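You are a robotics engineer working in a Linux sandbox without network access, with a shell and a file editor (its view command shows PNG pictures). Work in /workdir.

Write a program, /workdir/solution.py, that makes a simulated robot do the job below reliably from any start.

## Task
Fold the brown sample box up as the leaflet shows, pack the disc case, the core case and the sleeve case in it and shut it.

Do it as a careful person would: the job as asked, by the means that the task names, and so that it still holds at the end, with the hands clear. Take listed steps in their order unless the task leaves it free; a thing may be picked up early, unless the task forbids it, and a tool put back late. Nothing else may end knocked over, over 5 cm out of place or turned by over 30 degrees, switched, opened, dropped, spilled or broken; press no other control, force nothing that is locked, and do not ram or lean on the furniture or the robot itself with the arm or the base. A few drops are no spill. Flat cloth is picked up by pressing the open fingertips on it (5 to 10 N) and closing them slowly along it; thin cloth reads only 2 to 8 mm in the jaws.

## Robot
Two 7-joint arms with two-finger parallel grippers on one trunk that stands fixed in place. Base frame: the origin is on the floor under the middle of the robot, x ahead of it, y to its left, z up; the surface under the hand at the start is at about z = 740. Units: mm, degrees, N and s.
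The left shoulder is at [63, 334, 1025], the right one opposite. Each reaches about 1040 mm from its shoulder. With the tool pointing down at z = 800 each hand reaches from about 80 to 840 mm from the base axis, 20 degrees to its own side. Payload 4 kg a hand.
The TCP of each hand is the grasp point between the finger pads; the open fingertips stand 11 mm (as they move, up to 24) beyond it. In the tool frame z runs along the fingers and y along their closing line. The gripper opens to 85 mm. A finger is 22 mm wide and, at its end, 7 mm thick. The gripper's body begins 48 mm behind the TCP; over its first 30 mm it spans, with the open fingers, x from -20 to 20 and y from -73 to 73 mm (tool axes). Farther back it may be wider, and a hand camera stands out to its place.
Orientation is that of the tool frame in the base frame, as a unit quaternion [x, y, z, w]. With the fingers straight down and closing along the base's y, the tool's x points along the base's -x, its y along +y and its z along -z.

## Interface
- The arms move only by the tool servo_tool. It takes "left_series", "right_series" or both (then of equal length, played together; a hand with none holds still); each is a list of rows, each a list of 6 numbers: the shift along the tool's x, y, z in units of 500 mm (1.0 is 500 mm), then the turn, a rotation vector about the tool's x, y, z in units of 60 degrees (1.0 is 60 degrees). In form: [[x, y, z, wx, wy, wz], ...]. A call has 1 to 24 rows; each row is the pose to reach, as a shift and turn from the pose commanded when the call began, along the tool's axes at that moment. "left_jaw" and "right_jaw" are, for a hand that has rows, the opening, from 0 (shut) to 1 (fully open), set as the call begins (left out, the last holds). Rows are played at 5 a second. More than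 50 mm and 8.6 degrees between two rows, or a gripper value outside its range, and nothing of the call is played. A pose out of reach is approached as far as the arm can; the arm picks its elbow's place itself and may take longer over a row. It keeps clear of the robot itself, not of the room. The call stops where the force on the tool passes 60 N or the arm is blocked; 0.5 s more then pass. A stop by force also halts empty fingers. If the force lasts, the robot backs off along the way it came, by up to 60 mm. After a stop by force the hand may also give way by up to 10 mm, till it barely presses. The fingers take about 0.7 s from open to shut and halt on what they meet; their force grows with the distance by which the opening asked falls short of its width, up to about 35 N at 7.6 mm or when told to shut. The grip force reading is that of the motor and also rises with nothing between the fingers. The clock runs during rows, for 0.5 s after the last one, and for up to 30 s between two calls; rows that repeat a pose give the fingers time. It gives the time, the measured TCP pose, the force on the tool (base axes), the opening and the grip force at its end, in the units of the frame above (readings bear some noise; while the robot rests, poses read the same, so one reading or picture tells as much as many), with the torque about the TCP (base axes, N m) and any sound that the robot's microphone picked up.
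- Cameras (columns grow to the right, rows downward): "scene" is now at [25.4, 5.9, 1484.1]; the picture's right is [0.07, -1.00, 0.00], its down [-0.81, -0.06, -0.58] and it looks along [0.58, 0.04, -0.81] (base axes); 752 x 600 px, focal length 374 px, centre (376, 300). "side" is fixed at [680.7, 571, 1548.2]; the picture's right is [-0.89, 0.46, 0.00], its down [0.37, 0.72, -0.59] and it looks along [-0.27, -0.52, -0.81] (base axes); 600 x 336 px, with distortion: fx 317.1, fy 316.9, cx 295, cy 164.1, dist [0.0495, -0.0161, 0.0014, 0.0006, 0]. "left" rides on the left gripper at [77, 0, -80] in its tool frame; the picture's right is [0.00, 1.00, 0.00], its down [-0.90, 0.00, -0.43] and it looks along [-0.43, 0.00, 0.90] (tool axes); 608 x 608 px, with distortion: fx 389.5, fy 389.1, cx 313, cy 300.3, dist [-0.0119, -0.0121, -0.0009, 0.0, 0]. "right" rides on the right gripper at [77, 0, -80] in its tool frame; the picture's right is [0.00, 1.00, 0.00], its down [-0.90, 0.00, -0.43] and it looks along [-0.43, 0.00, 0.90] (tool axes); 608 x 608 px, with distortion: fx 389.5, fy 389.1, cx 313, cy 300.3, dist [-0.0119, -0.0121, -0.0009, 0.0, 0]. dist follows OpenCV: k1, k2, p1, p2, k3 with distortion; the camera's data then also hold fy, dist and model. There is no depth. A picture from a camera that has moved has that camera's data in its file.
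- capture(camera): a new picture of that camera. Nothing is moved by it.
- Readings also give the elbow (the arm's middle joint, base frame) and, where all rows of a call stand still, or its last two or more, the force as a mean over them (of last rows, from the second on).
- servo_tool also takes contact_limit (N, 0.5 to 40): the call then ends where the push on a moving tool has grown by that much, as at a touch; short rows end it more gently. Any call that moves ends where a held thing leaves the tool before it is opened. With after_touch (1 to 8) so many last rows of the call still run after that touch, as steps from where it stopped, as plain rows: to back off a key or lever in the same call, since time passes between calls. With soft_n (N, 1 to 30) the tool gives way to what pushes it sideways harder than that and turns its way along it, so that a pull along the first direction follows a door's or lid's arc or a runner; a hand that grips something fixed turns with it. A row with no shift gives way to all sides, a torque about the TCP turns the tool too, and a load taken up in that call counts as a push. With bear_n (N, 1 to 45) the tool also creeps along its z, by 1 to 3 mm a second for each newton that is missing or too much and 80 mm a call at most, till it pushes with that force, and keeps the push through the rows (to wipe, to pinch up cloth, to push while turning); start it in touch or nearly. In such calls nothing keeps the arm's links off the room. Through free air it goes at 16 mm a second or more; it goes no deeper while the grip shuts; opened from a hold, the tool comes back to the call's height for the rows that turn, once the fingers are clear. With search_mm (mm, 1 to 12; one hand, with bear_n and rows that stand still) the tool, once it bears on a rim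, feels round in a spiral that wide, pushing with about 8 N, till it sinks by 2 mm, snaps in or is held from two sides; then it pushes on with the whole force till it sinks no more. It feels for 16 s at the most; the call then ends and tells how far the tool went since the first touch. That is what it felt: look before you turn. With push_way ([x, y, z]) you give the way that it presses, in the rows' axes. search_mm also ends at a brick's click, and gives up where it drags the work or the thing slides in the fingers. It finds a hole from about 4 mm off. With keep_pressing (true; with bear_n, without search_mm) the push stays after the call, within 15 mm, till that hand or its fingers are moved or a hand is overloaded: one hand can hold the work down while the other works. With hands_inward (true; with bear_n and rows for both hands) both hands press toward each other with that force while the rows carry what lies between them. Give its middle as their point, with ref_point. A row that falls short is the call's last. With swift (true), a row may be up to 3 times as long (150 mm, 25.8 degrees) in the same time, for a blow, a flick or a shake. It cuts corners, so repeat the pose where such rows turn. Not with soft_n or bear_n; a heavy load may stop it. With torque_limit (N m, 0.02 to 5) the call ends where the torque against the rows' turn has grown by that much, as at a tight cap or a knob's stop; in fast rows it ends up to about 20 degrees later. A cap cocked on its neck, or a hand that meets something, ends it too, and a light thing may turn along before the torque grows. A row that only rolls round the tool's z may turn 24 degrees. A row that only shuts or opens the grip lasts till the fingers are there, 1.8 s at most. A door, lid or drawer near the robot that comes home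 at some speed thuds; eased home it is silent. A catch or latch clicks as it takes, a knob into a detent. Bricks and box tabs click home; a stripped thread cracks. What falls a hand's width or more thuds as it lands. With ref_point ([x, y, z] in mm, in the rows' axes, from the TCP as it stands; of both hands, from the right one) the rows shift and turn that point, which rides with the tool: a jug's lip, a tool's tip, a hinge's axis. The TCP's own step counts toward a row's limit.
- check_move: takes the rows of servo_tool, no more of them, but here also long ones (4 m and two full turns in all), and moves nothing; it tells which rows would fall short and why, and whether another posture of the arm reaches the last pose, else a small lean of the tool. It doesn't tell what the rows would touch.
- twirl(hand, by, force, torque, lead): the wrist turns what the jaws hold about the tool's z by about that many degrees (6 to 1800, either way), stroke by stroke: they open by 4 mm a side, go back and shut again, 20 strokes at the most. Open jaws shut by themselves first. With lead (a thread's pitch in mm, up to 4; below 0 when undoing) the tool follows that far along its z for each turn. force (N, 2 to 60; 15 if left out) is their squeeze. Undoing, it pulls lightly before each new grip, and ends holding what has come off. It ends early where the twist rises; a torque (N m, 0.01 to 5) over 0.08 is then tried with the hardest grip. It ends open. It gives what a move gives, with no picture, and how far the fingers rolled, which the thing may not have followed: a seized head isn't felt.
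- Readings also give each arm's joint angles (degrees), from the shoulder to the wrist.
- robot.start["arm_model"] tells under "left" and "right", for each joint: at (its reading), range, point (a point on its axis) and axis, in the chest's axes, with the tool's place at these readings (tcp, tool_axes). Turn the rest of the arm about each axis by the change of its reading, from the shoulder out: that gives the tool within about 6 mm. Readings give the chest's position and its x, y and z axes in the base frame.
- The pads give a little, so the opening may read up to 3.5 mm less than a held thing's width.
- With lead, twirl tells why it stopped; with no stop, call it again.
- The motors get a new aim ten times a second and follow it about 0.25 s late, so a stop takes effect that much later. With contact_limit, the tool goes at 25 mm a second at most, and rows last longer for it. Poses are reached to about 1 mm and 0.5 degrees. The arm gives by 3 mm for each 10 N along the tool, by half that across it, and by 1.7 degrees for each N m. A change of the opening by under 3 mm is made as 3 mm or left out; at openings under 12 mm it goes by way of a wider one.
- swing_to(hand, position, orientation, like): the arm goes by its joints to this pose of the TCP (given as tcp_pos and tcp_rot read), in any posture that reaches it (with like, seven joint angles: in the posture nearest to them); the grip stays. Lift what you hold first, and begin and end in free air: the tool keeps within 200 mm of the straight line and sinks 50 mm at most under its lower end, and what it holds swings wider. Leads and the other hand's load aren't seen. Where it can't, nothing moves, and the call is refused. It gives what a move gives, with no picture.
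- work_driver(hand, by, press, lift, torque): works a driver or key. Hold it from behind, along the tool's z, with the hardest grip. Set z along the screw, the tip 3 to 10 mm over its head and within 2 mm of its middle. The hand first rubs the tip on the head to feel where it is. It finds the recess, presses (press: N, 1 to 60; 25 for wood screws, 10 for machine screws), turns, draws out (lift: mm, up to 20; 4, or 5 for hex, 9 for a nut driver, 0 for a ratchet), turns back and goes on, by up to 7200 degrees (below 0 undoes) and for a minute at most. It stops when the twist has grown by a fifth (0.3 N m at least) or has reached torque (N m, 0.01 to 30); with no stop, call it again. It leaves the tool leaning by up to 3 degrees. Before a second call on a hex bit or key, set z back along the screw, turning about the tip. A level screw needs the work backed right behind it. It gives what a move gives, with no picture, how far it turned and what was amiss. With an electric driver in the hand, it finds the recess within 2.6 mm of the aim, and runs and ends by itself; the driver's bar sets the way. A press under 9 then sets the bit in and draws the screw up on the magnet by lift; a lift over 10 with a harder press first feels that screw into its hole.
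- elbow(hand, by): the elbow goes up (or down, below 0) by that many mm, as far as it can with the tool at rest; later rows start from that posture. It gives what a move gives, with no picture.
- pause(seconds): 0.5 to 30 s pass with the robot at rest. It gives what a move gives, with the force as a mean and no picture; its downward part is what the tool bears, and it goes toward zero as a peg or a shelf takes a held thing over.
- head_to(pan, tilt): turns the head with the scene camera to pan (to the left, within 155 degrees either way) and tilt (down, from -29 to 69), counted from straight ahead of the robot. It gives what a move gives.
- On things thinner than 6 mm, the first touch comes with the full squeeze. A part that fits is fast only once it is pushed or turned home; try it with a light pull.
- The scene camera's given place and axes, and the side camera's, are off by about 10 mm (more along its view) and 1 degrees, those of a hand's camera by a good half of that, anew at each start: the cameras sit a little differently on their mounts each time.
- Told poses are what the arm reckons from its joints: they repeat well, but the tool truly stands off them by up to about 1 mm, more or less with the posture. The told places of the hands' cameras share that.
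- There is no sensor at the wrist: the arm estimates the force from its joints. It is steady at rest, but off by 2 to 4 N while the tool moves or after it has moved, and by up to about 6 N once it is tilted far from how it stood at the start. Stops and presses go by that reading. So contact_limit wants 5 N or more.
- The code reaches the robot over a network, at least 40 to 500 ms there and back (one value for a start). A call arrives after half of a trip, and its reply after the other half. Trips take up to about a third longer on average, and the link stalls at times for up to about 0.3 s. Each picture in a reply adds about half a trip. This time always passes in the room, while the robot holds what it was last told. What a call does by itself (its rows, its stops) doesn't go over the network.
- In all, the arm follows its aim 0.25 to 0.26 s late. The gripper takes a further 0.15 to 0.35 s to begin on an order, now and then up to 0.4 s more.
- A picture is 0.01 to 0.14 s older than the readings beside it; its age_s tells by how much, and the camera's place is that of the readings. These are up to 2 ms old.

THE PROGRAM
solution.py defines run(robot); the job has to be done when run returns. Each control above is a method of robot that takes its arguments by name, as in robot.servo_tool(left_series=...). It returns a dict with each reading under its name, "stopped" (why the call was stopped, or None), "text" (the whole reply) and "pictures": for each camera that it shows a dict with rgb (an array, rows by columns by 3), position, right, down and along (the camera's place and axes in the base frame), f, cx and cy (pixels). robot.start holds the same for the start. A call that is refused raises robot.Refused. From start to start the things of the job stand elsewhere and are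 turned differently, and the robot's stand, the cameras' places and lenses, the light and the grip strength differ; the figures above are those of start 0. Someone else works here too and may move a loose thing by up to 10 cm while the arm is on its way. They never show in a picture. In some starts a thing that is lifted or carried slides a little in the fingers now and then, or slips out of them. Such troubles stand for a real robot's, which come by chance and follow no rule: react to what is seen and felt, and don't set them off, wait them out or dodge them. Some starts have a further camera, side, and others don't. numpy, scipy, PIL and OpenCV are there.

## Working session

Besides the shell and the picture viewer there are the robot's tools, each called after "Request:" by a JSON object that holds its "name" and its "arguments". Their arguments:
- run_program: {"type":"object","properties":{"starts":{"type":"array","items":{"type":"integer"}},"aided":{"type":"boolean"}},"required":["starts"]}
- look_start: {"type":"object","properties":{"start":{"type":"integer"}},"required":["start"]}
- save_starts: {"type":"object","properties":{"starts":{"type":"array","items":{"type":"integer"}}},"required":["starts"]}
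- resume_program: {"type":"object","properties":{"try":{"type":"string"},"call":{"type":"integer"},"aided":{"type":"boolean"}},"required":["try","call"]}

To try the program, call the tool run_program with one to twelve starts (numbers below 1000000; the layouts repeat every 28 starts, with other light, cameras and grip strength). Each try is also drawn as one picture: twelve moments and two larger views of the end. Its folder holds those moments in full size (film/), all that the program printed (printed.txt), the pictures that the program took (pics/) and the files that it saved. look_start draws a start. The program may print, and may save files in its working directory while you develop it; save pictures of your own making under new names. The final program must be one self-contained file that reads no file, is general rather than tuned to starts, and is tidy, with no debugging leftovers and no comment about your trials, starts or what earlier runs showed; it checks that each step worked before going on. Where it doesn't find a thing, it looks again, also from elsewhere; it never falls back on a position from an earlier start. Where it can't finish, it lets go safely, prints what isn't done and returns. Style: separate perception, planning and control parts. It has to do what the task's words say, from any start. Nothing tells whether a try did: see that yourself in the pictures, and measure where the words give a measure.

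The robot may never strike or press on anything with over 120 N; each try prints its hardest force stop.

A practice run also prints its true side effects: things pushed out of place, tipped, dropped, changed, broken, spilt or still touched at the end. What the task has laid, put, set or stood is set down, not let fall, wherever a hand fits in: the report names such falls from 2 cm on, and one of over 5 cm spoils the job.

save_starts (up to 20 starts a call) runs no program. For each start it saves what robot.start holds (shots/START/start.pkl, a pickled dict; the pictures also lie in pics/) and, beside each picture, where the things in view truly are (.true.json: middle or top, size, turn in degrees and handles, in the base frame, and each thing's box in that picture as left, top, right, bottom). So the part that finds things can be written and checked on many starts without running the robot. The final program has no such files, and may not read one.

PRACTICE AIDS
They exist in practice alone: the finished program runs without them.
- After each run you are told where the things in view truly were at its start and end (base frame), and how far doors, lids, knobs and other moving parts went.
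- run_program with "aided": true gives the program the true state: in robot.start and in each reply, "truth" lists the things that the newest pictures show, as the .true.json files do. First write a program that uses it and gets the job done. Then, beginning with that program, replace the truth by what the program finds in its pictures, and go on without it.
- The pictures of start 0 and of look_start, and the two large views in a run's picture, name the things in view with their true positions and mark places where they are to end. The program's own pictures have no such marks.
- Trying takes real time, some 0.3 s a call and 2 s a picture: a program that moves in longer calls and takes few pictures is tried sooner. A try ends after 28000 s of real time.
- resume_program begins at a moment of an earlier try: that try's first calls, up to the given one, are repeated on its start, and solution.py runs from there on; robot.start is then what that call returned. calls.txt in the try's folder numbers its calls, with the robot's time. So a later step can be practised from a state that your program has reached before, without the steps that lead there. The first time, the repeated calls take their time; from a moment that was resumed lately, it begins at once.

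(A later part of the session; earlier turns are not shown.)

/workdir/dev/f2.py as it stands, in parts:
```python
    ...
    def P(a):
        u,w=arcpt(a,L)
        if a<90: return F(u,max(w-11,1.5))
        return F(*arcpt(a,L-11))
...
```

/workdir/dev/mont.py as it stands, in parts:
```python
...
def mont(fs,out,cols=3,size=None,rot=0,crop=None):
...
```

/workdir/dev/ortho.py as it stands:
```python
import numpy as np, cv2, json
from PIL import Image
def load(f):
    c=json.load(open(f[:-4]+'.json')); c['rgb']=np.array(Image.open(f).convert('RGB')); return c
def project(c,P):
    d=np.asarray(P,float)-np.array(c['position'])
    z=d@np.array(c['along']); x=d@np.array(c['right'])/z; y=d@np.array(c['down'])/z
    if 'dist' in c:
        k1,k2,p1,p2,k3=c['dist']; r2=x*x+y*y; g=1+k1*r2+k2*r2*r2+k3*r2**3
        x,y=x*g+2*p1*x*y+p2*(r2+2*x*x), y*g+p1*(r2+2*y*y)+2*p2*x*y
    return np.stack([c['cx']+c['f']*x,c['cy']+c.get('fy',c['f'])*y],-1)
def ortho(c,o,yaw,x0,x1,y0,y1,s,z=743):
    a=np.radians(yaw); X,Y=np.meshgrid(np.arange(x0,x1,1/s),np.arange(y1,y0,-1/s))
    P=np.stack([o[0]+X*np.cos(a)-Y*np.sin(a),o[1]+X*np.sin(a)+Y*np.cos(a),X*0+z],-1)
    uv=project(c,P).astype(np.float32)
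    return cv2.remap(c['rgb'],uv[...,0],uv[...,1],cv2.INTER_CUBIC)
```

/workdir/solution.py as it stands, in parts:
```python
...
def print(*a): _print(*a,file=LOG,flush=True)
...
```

```bash
cd /workdir; ls shots/21 shots/21/pics; cat shots/21/pics/*scene.true.json | head -c 7000
```

```text
shots/21:
pics
start.pkl

shots/21/pics:
000_left.json
000_left.png
000_left.true.json
000_right.json
000_right.png
000_right.true.json
000_scene.json
000_scene.png
000_scene.true.json
000_side.json
000_side.png
000_side.true.json
{"time_s": 0.0, "things": [{"name": "brown sample box", "centre": [445.0, 47.0, 741.0], "size": [203.0, 123.0, 3.0], "yaw": 173.0, "tilt": 0, "foot_top_z": [740.0, 743.0], "box": [339, 262, 393, 326]}, {"name": "disc case", "centre": [332.0, 331.0, 750.0], "size": [44.0, 74.0, 20.0], "yaw": -46.0, "tilt": 0, "foot_top_z": [740.0, 760.0], "box": [249, 308, 278, 338]}, {"name": "brown sample box inside", "top": [445.0, 45.0, 743.0], "size": [176.0, 86.0], "yaw": 173.0}, {"name": "core case", "centre": [461.0, 282.0, 750.0], "size": [44.0, 74.0, 20.0], "yaw": -136.0, "tilt": 0, "foot_top_z": [740.0, 760.0], "box": [274, 272, 304, 297]}, {"name": "sleeve case", "centre": [422.0, -301.0, 750.0], "size": [44.0, 74.0, 20.0], "yaw": -139.0, "tilt": 0, "foot_top_z": [740.0, 760.0], "box": [472, 288, 502, 315]}, {"name": "brown sample box left lid wing", "centre": [535.0, -128.0, 741.0], "handles": [[544.0, -139.0, 741.0]], "moves": "turns", "axis": [-0.13, -0.99, 0.0], "pivot": [521.0, -124.0, 741.0], "now": 0.0, "shut_open": [90.0, 0.0], "box": [407, 264, 440, 275]}, {"name": "brown sample box left back ear", "centre": [556.0, -50.0, 741.0], "handles": [[545.0, -66.0, 741.0]], "moves": "turns", "axis": [-0.99, 0.13, 0.0], "pivot": [559.0, -27.0, 741.0], "now":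 0.0, "shut_open": [90.0, 0.0], "box": [392, 257, 408, 269]}, {"name": "brown sample box lid", "centre": [425.0, -111.0, 741.0], "moves": "turns", "axis": [-0.99, 0.13, 0.0], "pivot": [432.0, -55.0, 741.0], "now": -0.0, "shut_open": [90.0, 0.0], "box": [397, 270, 442, 334]}, {"name": "brown sample box lid flap", "centre": [415.0, -183.0, 741.0], "handles": [[414.0, -192.0, 741.0]], "moves": "turns", "axis": [-0.99, 0.13, 0.0], "pivot": [417.0, -167.0, 741.0], "now": 0.0, "shut_open": [90.0, 0.0], "box": [438, 277, 453, 332]}, {"name": "brown sample box back wall", "centre": [435.0, -35.0, 741.0], "moves": "turns", "axis": [-0.99, 0.13, 0.0], "pivot": [437.0, -15.0, 741.0], "now": -0.0, "shut_open": [90.0, 0.0], "box": [382, 268, 406, 329]}, {"name": "brown sample box inner wall", "centre": [462.0, 175.0, 741.0], "handles": [[463.0, 187.0, 741.0]], "moves": "turns", "axis": [0.99, -0.13, 0.0], "pivot": [459.0, 155.0, 741.0], "now": 0.0, "shut_open": [90.0, 0.0], "box": [310, 260, 339, 317]}, {"name": "brown sample box left side", "centre": [566.0, 31.0, 741.0], "moves": "turns", "axis": [-0.13, -0.99, 0.0], "pivot": [546.0, 33.0, 741.0], "now": 0.0, "shut_open": [90.0, 0.0], "box": [355, 252, 393, 267]}, {"name": "brown sample box wall top", "centre": [459.0, 152.0, 741.0], "moves": "turns", "axis": [0.99, -0.13, 0.0], "pivot": [458.0, 148.0, 741.0], "now": -0.0, "shut_open": [90.0, 0.0], "box": [323, 261, 341, 317]}, {"name": "brown sample box front wall", "centre": [456.0, 128.0, 741.0], "moves": "turns", "axis": [0.99, -0.13, 0.0], "pivot": [453.0, 108.0, 741.0], "now": -0.0, "shut_open": [90.0, 0.0], "box": [325, 260, 354, 320]}, {"name": "brown sample box left front ear", "centre": [577.0, 114.0, 741.0], "handles": [[571.0, 134.0, 741.0]], "moves": "turns", "axis": [0.99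, -0.13, 0.0], "pivot": [574.0, 88.0, 741.0], "now": -0.0, "shut_open": [90.0, 0.0], "box": [339, 252, 357, 262]}, {"name": "brown sample box right lid wing", "centre": [313.0, -99.0, 741.0], "handles": [[302.0, -107.0, 741.0]], "moves": "turns", "axis": [0.13, 0.99, 0.0], "pivot": [328.0, -99.0, 741.0], "now": 0.0, "shut_open": [90.0, 0.0], "box": [400, 327, 436, 344]}]}
```

View /workdir/shots/21/pics/000_scene.png

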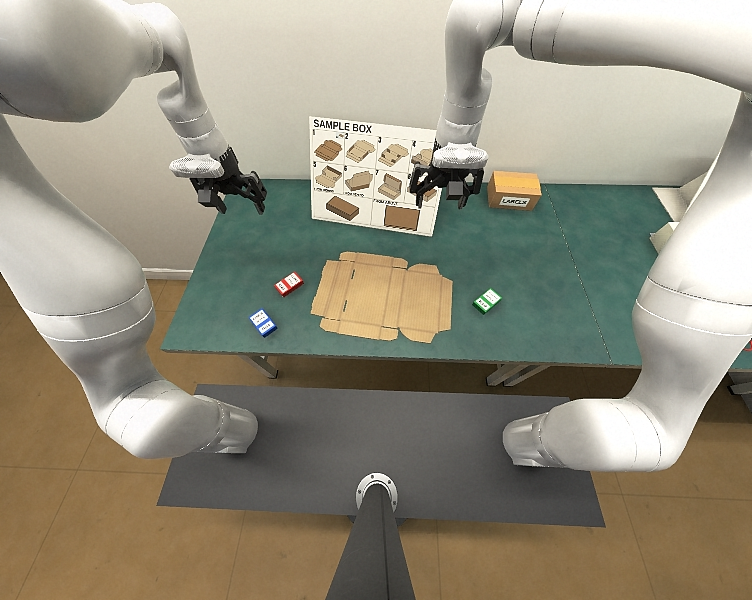

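```bash
cd /workdir; ls runs/004_start16 runs/004_start16/pics | head -100; cat runs/004_start16/calls.txt | head -60 | cut -c1-200
```

```text
runs/004_start16:
calls.txt
film
film.png
pics
printed.txt
solution.py

runs/004_start16/pics:
000_left.json
000_left.png
000_right.json
000_right.png
000_scene.json
000_scene.png
000_side.json
000_side.png
003_right.json
003_right.png
006_right.json
006_right.png
008_right.json
008_right.png
010_right.json
010_right.png
012_right.json
012_right.png
015_right.json
015_right.png
018_right.json
018_right.png
020_right.json
020_right.png
022_right.json
022_right.png
026_right.json
026_right.png
028_right.json
028_right.png
031_right.json
031_right.png
033_right.json
033_right.png
1 1.6 s servo_tool
2 3.3 s servo_tool
3 3.4 s capture
4 5.1 s servo_tool
5 5.1 s capture
6 7.1 s servo_tool
7 7.2 s capture
8 8.6 s servo_tool
9 8.7 s capture
10 10.0 s servo_tool
11 10.1 s capture
12 13.1 s servo_tool
13 13.2 s capture
14 15.2 s servo_tool
15 15.2 s capture
16 16.6 s servo_tool
17 16.7 s capture
18 18.1 s servo_tool
19 18.1 s capture
20 20.2 s servo_tool
21 21.9 s servo_tool
22 22.0 s capture
23 23.6 s servo_tool
24 23.7 s capture
25 26.3 s servo_tool
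26 26.4 s capture
27 28.4 s servo_tool
28 28.4 s capture
```

View /workdir/runs/004_start16/pics/026_right.png

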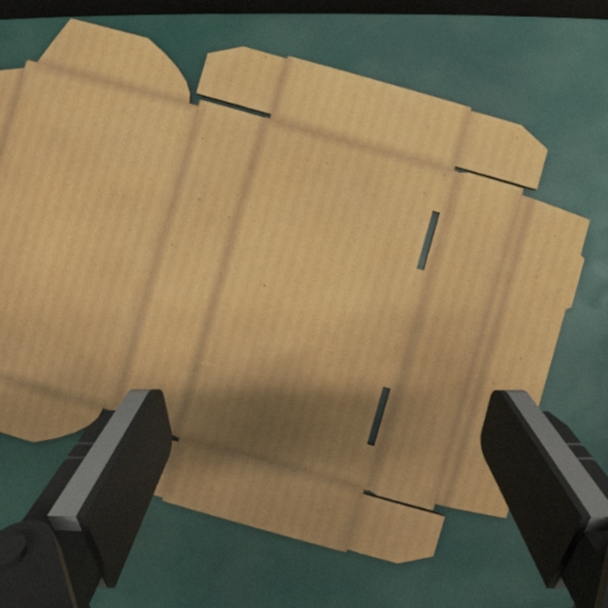

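```bash
cd /workdir; cat > dev/m1.py <<'E'
import json,glob,numpy as np
np.set_printoptions(precision=2,suppress=True,linewidth=160)
from collections import defaultdict
D=defaultdict(list)
for s in range(28):
    th={}
    for f in glob.glob(f'shots/{s}/pics/*.true.json'):
        for t in json.load(open(f))['things']: th[t['name']]=t
    b=th.get('brown sample box')
    if not b: print(s,'no box'); continue
    a=np.radians(b['yaw']); 
    # refine the pose from pivots
    R=np.array([[np.cos(a),np.sin(a)],[-np.sin(a),np.cos(a)]])
    for n,t in th.items():
        for k in ('pivot','centre'):
            if k in t and n.startswith('brown'): D[n[17:],k].append(R@(np.array(t[k][:2])-b['centre'][:2]))
        if 'handles' in t and n.startswith('brown'): D[n[17:],'handle'].append(R@(np.array(t['handles'][0][:2])-b['centre'][:2]))
for k,v in sorted(D.items()): print(k,len(v),np.mean(v,0),np.std(v,0)/np.sqrt(len(v)))
E
python3 dev/m1.py; cat dev/mont.py; cat runs/004_start16/pics/026_right.json; grep -n "" runs/004_start16/solution.py | tail -40
```

```text
('', 'centre') 28 [0. 0.] [0. 0.]
('back wall', 'centre') 26 [ 0.05 82.27] [0.1  0.06]
('back wall', 'pivot') 26 [ 0.1  61.69] [0.07 0.09]
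('front wall', 'centre') 23 [  0.25 -82.29] [0.11 0.07]
('front wall', 'pivot') 23 [  0.3 -61.8] [0.11 0.07]
('inner wall', 'centre') 17 [   0.18 -129.68] [0.17 0.11]
('inner wall', 'handle') 17 [   0.38 -141.78] [0.21 0.08]
('inner wall', 'pivot') 17 [   0.2  -109.51] [0.21 0.1 ]
('left back ear', 'centre') 21 [-121.9    81.52] [0.12 0.15]
('left back ear', 'handle') 21 [-113.43   98.69] [0.13 0.14]
('left back ear', 'pivot') 21 [-122.65   58.06] [0.12 0.16]
('left front ear', 'centre') 17 [-121.72  -84.1 ] [0.17 0.19]
('left front ear', 'handle') 17 [-113.37 -103.61] [0.17 0.22]
('left front ear', 'pivot') 17 [-122.63  -58.32] [0.11 0.21]
('left lid wing', 'centre') 19 [-112.06  161.75] [0.19 0.17]
('left lid wing', 'handle') 19 [-122.07  170.88] [0.2  0.18]
('left lid wing', 'pivot') 19 [-97.01 159.25] [0.18 0.17]
('left side', 'centre') 24 [-122.07   -0.22] [0.08 0.16]
('left side', 'pivot') 24 [-101.49   -0.15] [0.08 0.14]
('lid', 'centre') 27 [ -0.15 159.23] [0.16 0.09]
('lid', 'pivot') 27 [ -0.   102.52] [0.11 0.07]
('lid flap', 'centre') 25 [ -0.09 231.9 ] [0.26 0.07]
('lid flap', 'handle') 25 [ -0.12 240.43] [0.24 0.08]
('lid flap', 'pivot') 25 [ -0.02 215.56] [0.22 0.09]
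('right back ear', 'centre') 21 [121.77  81.74] [0.11 0.13]
('right back ear', 'handle') 21 [117.66  98.82] [0.13 0.13]
('right back ear', 'pivot') 21 [122.82  58.18] [0.12 0.12]
('right front ear', 'centre') 23 [122.28 -83.64] [0.12 0.12]
('right front ear', 'handle') 23 [ 117.96 -103.38] [0.13 0.12]
('right front ear', 'pivot') 23 [122.89 -58.11] [0.1  0.14]
('right lid wing', 'centre') 23 [111.91 161.81] [0.18 0.13]
('right lid wing', 'handle') 23 [121.88 170.91] [0.19 0.11]
('right lid wing', 'pivot') 23 [ 96.89 159.41] [0.18 0.11]
('right side', 'centre') 19 [122.37   0.23] [0.12 0.15]
('right side', 'pivot') 19 [101.55   0.14] [0.08 0.11]
('wall top', 'centre') 20 [   0.21 -106.22] [0.14 0.06]
('wall top', 'pivot') 20 [   0.37 -102.71] [0.12 0.08]
import sys,glob
from PIL import Image
def mont(fs,out,cols=3,size=None,rot=0,crop=None):
    ims=[Image.open(f).convert('RGB') for f in fs]
    if rot: ims=[i.rotate(rot) for i in ims]
    if crop: ims=[i.crop(crop) for i in ims]
    if size: ims=[i.resize((size,int(size*i.height/i.width)),Image.LANCZOS) for i in ims]
    w=max(i.width for i in ims); h=max(i.height for i in ims)
    W=Image.new('RGB',(w*cols,h*((len(ims)+cols-1)//cols)))
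    for k,i in enumerate(ims): W.paste(i,((k%cols)*w,(k//cols)*h))
    W.save(out)
{"position": [381.3, -19.8, 993.3], "right": [0.0003, 1.0, 0.0048], "down": [1.0, -0.0002, -0.0096], "along": [-0.0096, 0.0048, -1.0], "f": 389.5, "cx": 313.0, "cy": 300.3, "fy": 389.1, "dist": [-0.0119, -0.0121, -0.0009, 0.0, 0], "model": "radial", "age_s": 0.086}6:    z=unit(z); x=np.asarray(x,float); x=unit(x-z*(x@z)); return np.column_stack([x,np.cross(z,x),z])
7:class Bot:
8:    def __init__(s,robot):
9:        s.r=robot; s.last=robot.start
10:    def pose(s,h):
11:        return np.array(s.last[h+'_tcp_pos']),Rot.from_quat(s.last[h+'_tcp_rot']).as_matrix()
12:    def go(s,h,p,R,jaw=None,step=40,ang=8,**kw):
13:        p0,R0=s.pose(h); p=np.array(p,float)
14:        rv=Rot.from_matrix(R0.T@R).as_rotvec(degrees=True); d=R0.T@(p-p0)
15:        n=int(max(1,np.ceil(np.linalg.norm(d)/step),np.ceil(np.linalg.norm(rv)/ang)))
16:        if n>24:
17:            s.go(h,(p0+p)/2,R0@Rot.from_rotvec(rv/2,degrees=True).as_matrix(),jaw,step,ang,**kw); return s.go(h,p,R,jaw,step,ang,**kw)
18:        rows=[list(d*(i+1)/n/500)+list(rv*(i+1)/n/60) for i in range(n)]
19:        a={h+'_series':rows}
20:        if jaw is not None: a[h+'_jaw']=jaw
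21:        s.last=s.r.servo_tool(**a,**kw); return s.last
22:def lookpose(target,along,dist,xhint):
23:    along=unit(along); C=frame(along,xhint)  # camera-like frame: z along, x = up in picture
24:    a=np.arcsin(.4307)
25:    R=C@Rot.from_rotvec([0,a,0]).as_matrix()
26:    cam=np.array(target)-along*dist
27:    return cam-R@np.array([77,0,-80.]),R
28:def run(robot):
29:    b=Bot(robot)
30:    print([m for m in dir(robot) if not m.startswith('_')])
31:    r=b.go('left',[450,420,1050],frame([0,0,-1],[-1,0,0]))
32:    print(r['text']); print(r.keys(), r['pictures'].keys())
33:    n=np.array([-.87,-.2,.45]); u=np.array([-.225,.974,0]); v=np.cross(u,n); v=v*np.sign(v[2])
34:    c=np.array([665,58,873.])
35:    for du,dv,d in ((0,0,300),(140,70,165),(40,70,165),(-50,70,165),(-140,70,165),(140,-10,165),(40,-10,165),(-50,-10,165),(-140,-10,165)):
36:        p,R=lookpose(c+u*du+v*(dv-20),-n+np.array([0,0,-.2]),d,[0,0,-1])
37:        r=b.go('right',p,R)
38:        print(p,r['right_tcp_pos'],r['stopped'])
39:        r=robot.capture(camera='right'); 
40:    print(r['text']); print(r.keys())
41:    r=b.go('right',[420,-150,1000],frame([0,0,-1],[-1,0,0]))
42:    for t in ([382,-20],[350,-150],[330,60],[450,60]):
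43:        p,R=lookpose([t[0],t[1],743],[0,0,-1],250 ,[-1,0,0])
44:        r=b.go('right',p,R)
45:        robot.capture(camera='right')
```

```bash
cd /workdir; grep -h '"brown sample box"' -l shots/16/pics/*.true.json | head -1; python3 - <<'E'
import json,sys,numpy as np,cv2,glob
sys.path.insert(0,'dev')
from ortho import *
for s in range(28):
    th={t['name']:t for f in glob.glob(f'shots/{s}/pics/*.true.json') for t in json.load(open(f))['things']}
    b=th['brown sample box']; print(s,b['centre'][:2],b['yaw'],b['foot_top_z'][0],[ (n[0],th[n]['centre'][:2]) for n in ('disc case','core case','sleeve case') if n in th], len(glob.glob(f'shots/{s}/pics/*side.png')))
    if s==16: B=b
ims=[]
for k in ('026','028'):
    c=load(f'runs/004_start16/pics/{k}_right.png'); c['position']=list(np.array(c['position'])-np.array(c['along'])*0)
    ims.append(ortho(c,B['centre'],B['yaw'],-170,170,-180,280,2))
im=np.hstack(ims)
Image.fromarray(im).save('pics/o1.png')
E
```

```text
shots/16/pics/000_left.true.json
0 [555.0, 137.0] 159.0 740.0 [('d', [445.0, 342.0]), ('c', [683.0, 338.0]), ('s', [471.0, -199.0])] 1
1 [428.0, -18.0] -81.0 740.0 [('d', [665.0, 195.0]), ('c', [500.0, 371.0]), ('s', [469.0, -322.0])] 1
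2 [457.0, -13.0] -60.0 740.0 [('d', [325.0, 316.0]), ('c', [490.0, 244.0]), ('s', [486.0, -241.0])] 1
3 [622.0, 48.0] 88.0 740.0 [('d', [379.0, 374.0]), ('c', [607.0, 267.0]), ('s', [391.0, -277.0])] 1
4 [445.0, -46.0] 19.0 740.0 [('d', [323.0, 283.0]), ('c', [548.0, 286.0]), ('s', [500.0, -374.0])] 1
5 [525.0, -67.0] 108.0 740.0 [('d', [463.0, 170.0]), ('c', [558.0, 272.0]), ('s', [490.0, -305.0])] 1
6 [348.0, 76.0] -14.0 740.0 [('d', [456.0, 408.0]), ('c', [285.0, 386.0]), ('s', [279.0, -160.0])] 1
7 [574.0, -38.0] -31.0 740.0 [('d', [378.0, 293.0]), ('c', [630.0, 333.0]), ('s', [381.0, -139.0])] 1
8 [439.0, -11.0] -112.0 740.0 [('d', [414.0, 205.0]), ('c', [747.0, 169.0]), ('s', [467.0, -248.0])] 1
9 [380.0, 91.0] 16.0 740.0 [('d', [594.0, 401.0]), ('c', [586.0, 303.0]), ('s', [295.0, -181.0])] 1
10 [545.0, -13.0] 162.0 740.0 [('d', [323.0, 278.0]), ('c', [466.0, 282.0]), ('s', [387.0, -336.0])] 1
11 [391.0, -90.0] -66.0 740.0 [('d', [337.0, 262.0]), ('c', [449.0, 159.0]), ('s', [539.0, -279.0])] 1
12 [381.0, 12.0] -101.0 740.0 [('d', [398.0, 224.0]), ('c', [584.0, 184.0]), ('s', [372.0, -225.0])] 1
13 [612.0, -66.0] 31.0 740.0 [('d', [378.0, 100.0]), ('c', [435.0, 258.0]), ('s', [423.0, -277.0])] 1
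14 [521.0, 19.0] 33.0 740.0 [('d', [362.0, 279.0]), ('c', [514.0, 343.0]), ('s', [299.0, -123.0])] 1
15 [538.0, -4.0] -156.0 740.0 [('d', [418.0, 147.0]), ('c', [381.0, 347.0]), ('s', [400.0, -369.0])] 1
16 [382.0, -20.0] 164.0 740.0 [('d', [292.0, 299.0]), ('c', [474.0, 217.0]), ('s', [370.0, -326.0])] 1
17 [458.0, 59.0] 142.0 740.0 [('d', [278.0, 184.0]), ('c', [529.0, 339.0]), ('s', [427.0, -299.0])] 1
18 [377.0, 119.0] -100.0 740.0 [('d', [451.0, 303.0]), ('c', [543.0, 305.0]), ('s', [410.0, -250.0])] 1
19 [463.0, -90.0] -111.0 740.0 [('d', [394.0, 185.0]), ('c', [556.0, 141.0]), ('s', [396.0, -312.0])] 1
20 [397.0, 122.0] -85.0 740.0 [('d', [436.0, 339.0]), ('c', [557.0, 346.0]), ('s', [378.0, -147.0])] 1
21 [445.0, 47.0] 173.0 740.0 [('d', [332.0, 331.0]), ('c', [461.0, 282.0]), ('s', [422.0, -301.0])] 1
22 [367.0, -102.0] -80.0 740.0 [('d', [674.0, 235.0]), ('c', [404.0, 116.0]), ('s', [442.0, -335.0])] 1
23 [562.0, 6.0] -171.0 740.0 [('d', [420.0, 299.0]), ('c', [299.0, 108.0]), ('s', [397.0, -282.0])] 1
24 [562.0, 11.0] 149.0 740.0 [('d', [327.0, 206.0]), ('c', [545.0, 278.0]), ('s', [446.0, -281.0])] 1
25 [552.0, -38.0] 15.0 740.0 [('d', [556.0, 297.0]), ('c', [406.0, 299.0]), ('s', [457.0, -368.0])] 1
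26 [442.0, -42.0] -84.0 740.0 [('d', [516.0, 255.0]), ('c', [458.0, 419.0]), ('s', [307.0, -285.0])] 1
27 [415.0, -117.0] -28.0 740.0 [('d', [394.0, 170.0]), ('c', [454.0, 275.0]), ('s', [389.0, -377.0])] 1
```

View /workdir/pics/o1.png

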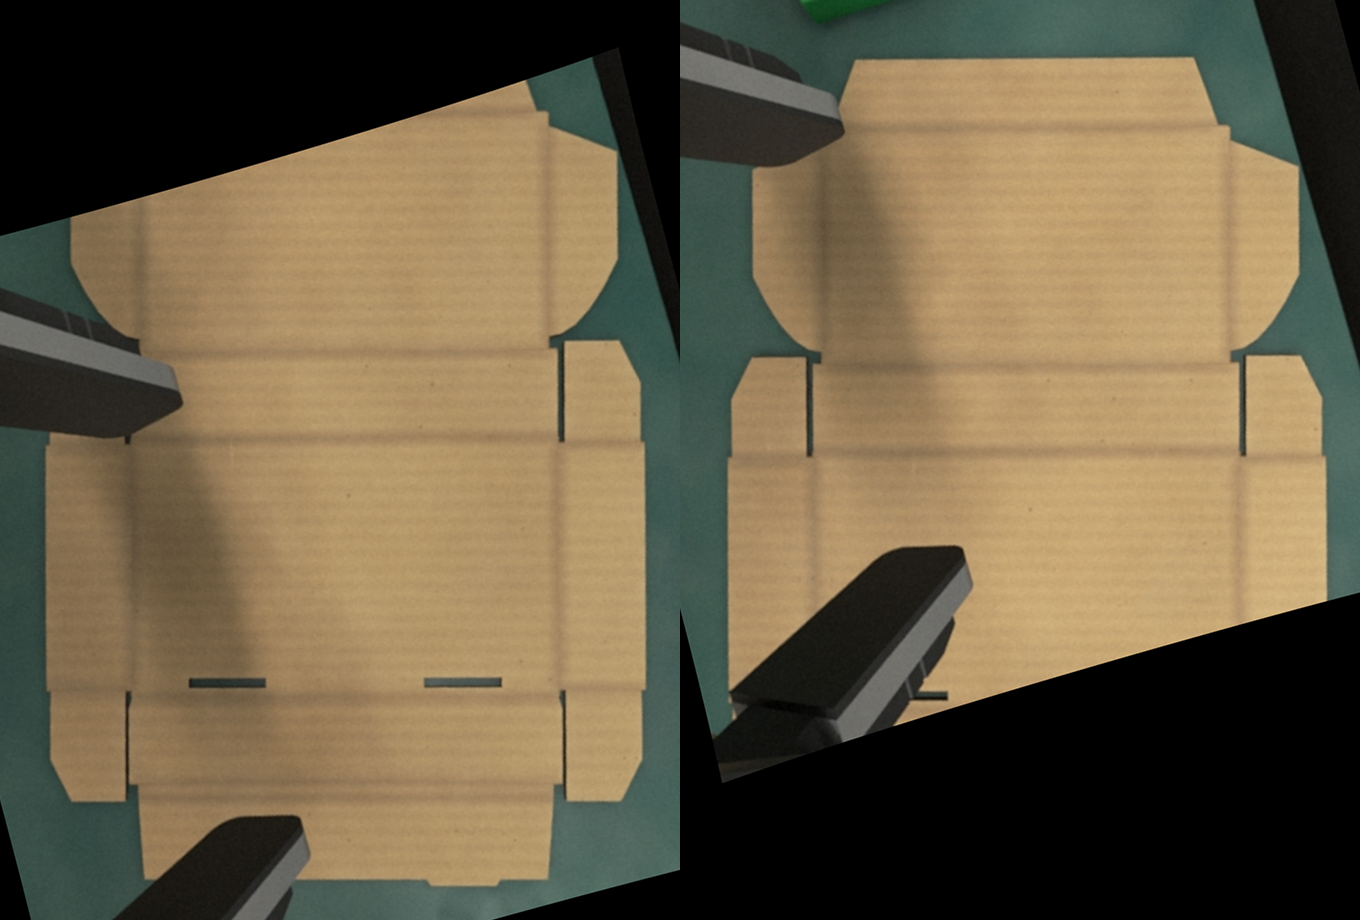

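```bash
cd /workdir; cat > dev/m2.py <<'E'
import json,sys,numpy as np,cv2,glob
sys.path.insert(0,'dev')
from ortho import *
np.set_printoptions(precision=3,suppress=True,linewidth=160)
from collections import defaultdict
D=defaultdict(list)
for s in range(28):
  for cam in ('scene','left','right'):
    c=load(f'shots/{s}/pics/000_{cam}.png'); im=cv2.GaussianBlur(c['rgb'].astype(np.float32),(0,0),.8)
    S=im.sum(2)+1; a=(im[...,0]-im[...,1])/S; b=(im[...,1]-im[...,2])/S
    th={t['name']:t for t in json.load(open(f'shots/{s}/pics/000_{cam}.true.json'))['things']}
    def add(k,m):
        if m.sum()>15: D[k].append([np.median(a[m]),np.median(b[m]),np.median(S[m])/3,a[m].std(),b[m].std()])
    add('table',(a<-.06)&(S>120)&(abs(b)<.1))
    for n,t in th.items():
        if 'box' not in t: continue
        l,tp,r,bt=t['box']; m=np.zeros(a.shape,bool); m[max(tp,0):bt,max(l,0):r]=1
        if n=='brown sample box': add('card',m&(a>.01)&(b>.04)&(S>150))
        if n=='disc case': add('blue',m&(b<-.15))
        if n=='core case': add('red',m&(a>.25))
        if n=='sleeve case': add('green',m&(b>.18)&(a<-.1))
    if cam=='scene':
        m=np.zeros(a.shape,bool); m[540:,100:250]=1; add('floor',m&(a>.02))
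        add('white',(S>560)&(abs(a)<.04)&(abs(b)<.06))
    else:
        m=np.zeros(a.shape,bool); m[480:,:100]=1; add('finger',m&(S<150)&(abs(a)<.05))
for k,v in D.items():
    v=np.array(v); print(k,len(v),'\n  min',v.min(0),'\n  med',np.median(v,0),'\n  max',v.max(0))
E
python3 dev/m2.py; python3 - <<'E'
import sys; sys.path.insert(0,'/workdir/dev')
from mont import mont
mont([f'/workdir/shots/{s}/pics/000_scene.png' for s in (6,16,8,3,12,22)],'/workdir/pics/m.png',cols=3,crop=(130,60,630,420))
E
```

```text
table 84 
  min [-0.122 -0.005 77.03   0.01   0.004] 
  med [ -0.092   0.036 100.016   0.018   0.006] 
  max [ -0.073   0.069 147.68    0.022   0.008]
card 82 
  min [  0.023   0.075 139.175   0.003   0.003] 
  med [  0.072   0.103 177.363   0.006   0.004] 
  max [  0.116   0.123 220.902   0.024   0.006]
blue 54 
  min [-0.163 -0.281 46.446  0.007  0.013] 
  med [ -0.093  -0.22  121.041   0.019   0.034] 
  max [ -0.068  -0.163 172.674   0.034   0.068]
red 58 
  min [ 0.304 -0.002 54.631  0.033  0.002] 
  med [  0.375   0.029 104.094   0.07    0.008] 
  max [  0.461   0.055 150.026   0.126   0.014]
green 54 
  min [-0.337  0.191 43.257  0.01   0.005] 
  med [-0.274  0.231 89.974  0.038  0.028] 
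  max [ -0.222   0.266 159.063   0.093   0.067]
floor 27 
  min [ 0.026  0.02  99.088  0.002  0.003] 
  med [  0.087   0.112 119.569   0.006   0.007] 
  max [  0.144   0.129 145.462   0.041   0.048]
white 28 
  min [ -0.009   0.    197.173   0.003   0.007] 
  med [  0.012   0.026 216.51    0.006   0.01 ] 
  max [  0.026   0.048 237.336   0.014   0.019]
finger 56 
  min [-0.034 -0.001 18.443  0.005  0.006] 
  med [ 0.02   0.039 27.288  0.009  0.011] 
  max [ 0.046  0.069 38.024  0.014  0.019]
```

View /workdir/pics/m.png

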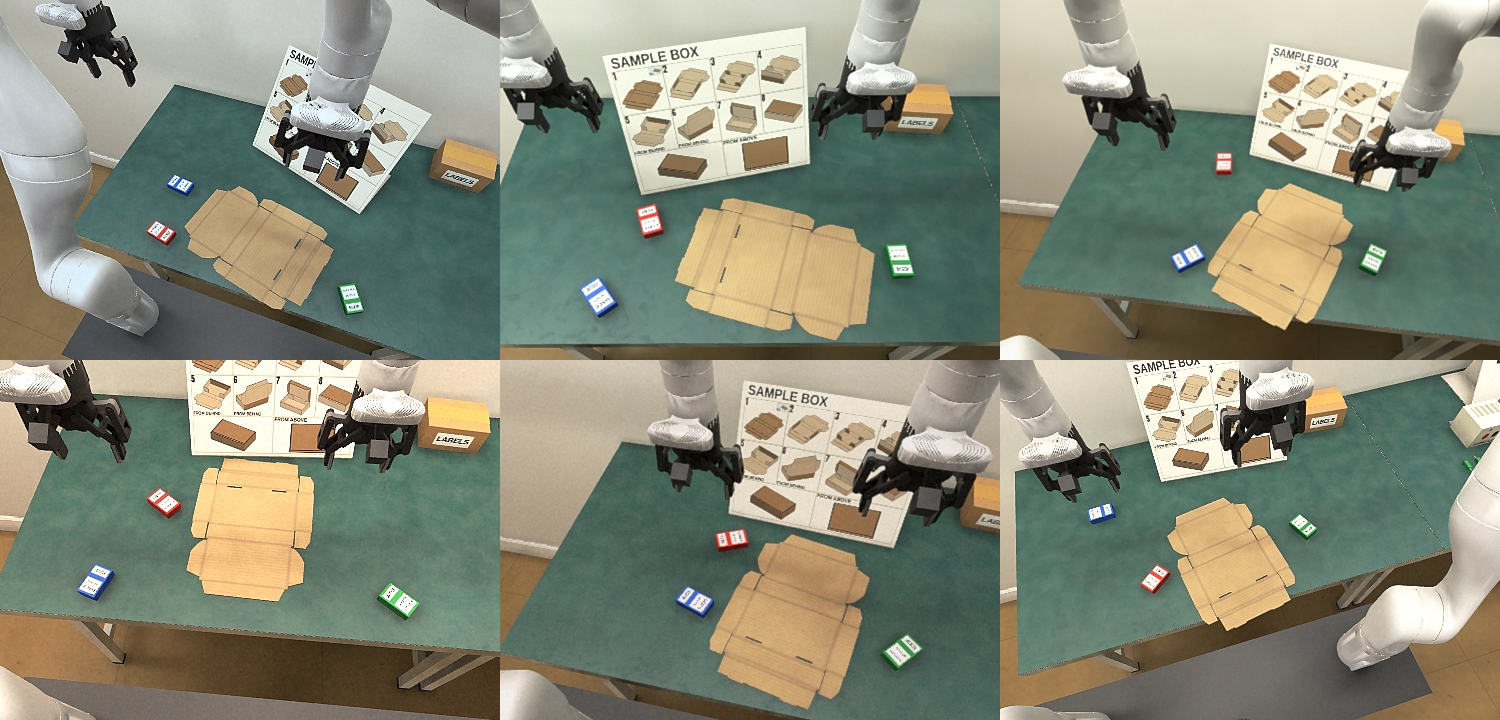

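```bash
cd /workdir; python3 - <<'E'
import pickle,numpy as np
np.set_printoptions(precision=1,suppress=True,linewidth=170)
for s in (0,6,12,21):
    d=pickle.load(open(f'shots/{s}/start.pkl','rb'))
    m=d['arm_model']['right']; P=np.array(m['point'])+d['chest position']
    print(s,d['chest position'],P[0],P[1],P[3],P[5],np.linalg.norm(P[3]-P[1]),np.linalg.norm(P[5]-P[3]),np.linalg.norm(np.array(m['tcp'])+d['chest position']-P[5]),d['right_elbow'],d['head pan, tilt'])
print(m['range'],m['axis'][0],list(d.keys())); print({k:(v if k!='rgb' else v.shape) for k,v in d['pictures']['scene'].items()})
print(np.array([pickle.load(open(f'shots/{s}/start.pkl','rb'))['head pan, tilt'] for s in range(28)]).T)
print(np.array([np.r_[(d:=pickle.load(open(f'shots/{s}/start.pkl','rb')))['left_tcp_pos'],d['right_tcp_pos'],d['left_joint angles'][6],d['right_joint angles'][6]] for s in range(28)]).round().astype(int).T)
E
```

```text
0 [0.0, 0.0, 1024.8] [  60.  -330.   896.4] [  61.  -335.3 1024.8] [ 307.9 -287.7 1362.2] [ 536.8  -80.  1304.5] 420.78988818649134 314.426128049181 309.5005815826523 [307.8, -288.1, 1361.9] [4.2, 54.3]
6 [0.0, 0.1, 1024.7] [  60.  -329.9  896.3] [  64.2 -333.2 1024.7] [ 166.  -203.4 1411.8] [ 374.9   30.2 1386. ] 420.78223584177135 314.4420614358073 309.50008077543373 [166.0, -203.0, 1412.0] [18.8, 64.4]
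12 [-0.3, 0.0, 1025.0] [  59.7 -330.   896.6] [  60.3 -335.3 1025. ] [ 214.9 -319.8 1416. ] [ 445.9 -112.9 1364.4] 420.7403118314193 314.3742514901626 309.50008077543373 [215.2, -320.0, 1416.2] [11.7, 59.3]
21 [0.1, -0.1, 1024.6] [  60.1 -330.1  896.2] [  60.3 -335.5 1024.6] [ 294.9 -329.3 1373.8] [ 528.9 -126.3 1319.6] 420.73297945371485 314.48790119812236 309.5005492725336 [295.0, -329.1, 1374.0] [2.3, 60.6]
[[-175.0, 175.0], [-126.0, 126.0], [-175.0, 175.0], [2.0, 145.0], [-175.0, 175.0], [-117.0, 117.0], [-175.0, 175.0]] [0.0, 0.0, 1.0] ['stopped', 'text', 'time', 'left_tcp_pos', 'left_tcp_rot', 'left_contact_force', 'left_torque', 'left_opening', 'left_gripper_force', 'left_joint angles', 'left_elbow', 'right_tcp_pos', 'right_tcp_rot', 'right_contact_force', 'right_torque', 'right_opening', 'right_gripper_force', 'right_joint angles', 'right_elbow', 'chest position', 'chest axes', 'head pan, tilt', 'pictures', 'arm_model']
{'position': array([  17.2,    3. , 1475.4]), 'right': array([ 0., -1.,  0.]), 'down': array([-0.9, -0. , -0.5]), 'along': array([ 0.5,  0. , -0.9]), 'f': 280.7, 'cx': 376.0, 'cy': 300.0, 'age_s': 0.094, 'rgb': (600, 752, 3)}
[[  4.2  -5.7   2.7   4.5   1.7   4.9  18.8   5.    7.4  22.5  -5.    0.4  11.7   6.   11.5   2.4  -0.6  -7.8   2.2 -18.7  12.    2.3 -16.1   8.7  -0.1  -6.1   0.2
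   -0.4]
 [ 54.3  66.   61.2  64.4  59.7  67.1  64.4  63.9  57.3  55.7  59.9  53.3  59.3  55.5  61.   51.6  60.4  66.3  60.3  62.3  59.4  60.6  68.8  56.9  57.9  61.8  61.2
   68. ]]
[[ 500  419  483  456  495  490  505  480  474  447  475  507  502  498  488  495  538  518  552  444  421  525  520  499  481  504  495  526]
 [ 377  190  248  296  223  232  539  254  266  439  264  194  208  219  379  225  322  354  423  122  391  344  158  215  253  204  224  137]
 [1032 1074 1020 1047 1017  986 1048 1065 1061 1051 1034 1012  988 1024  982  992  976 1078 1018 1074 1082  986  985  998 1054 1033 1025  973]
 [ 538  516  434  526  491  506  375  531  506  452  524  492  446  472  523  490  511  442  454  486  376  528  420  425  446  488  524  537]
 [ -80 -172 -154 -132 -231 -198   30 -113 -199  -83 -143 -232 -113 -269 -149 -236 -185 -127  -73 -244  -22 -126 -187 -176 -111 -241 -143 -324]
 [ 995 1001 1061  992  996  997 1076 1027  978 1025 1004 1068 1055 1080  977  997  985 1053 1046  990 1045 1010 1070 1065 1045  997 1011  986]
 [-148  152  145  148  154  153 -139  153  151 -151  159  141  145  151 -142  152 -161 -153 -156  142 -159 -161  142  150  162  151  152  144]
 [ 139  141  142  140  141  142  133  142  141  137  143  141  139  143  141  142  141  140  142  147  135  140  142  145  139  143  144  150]]
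```

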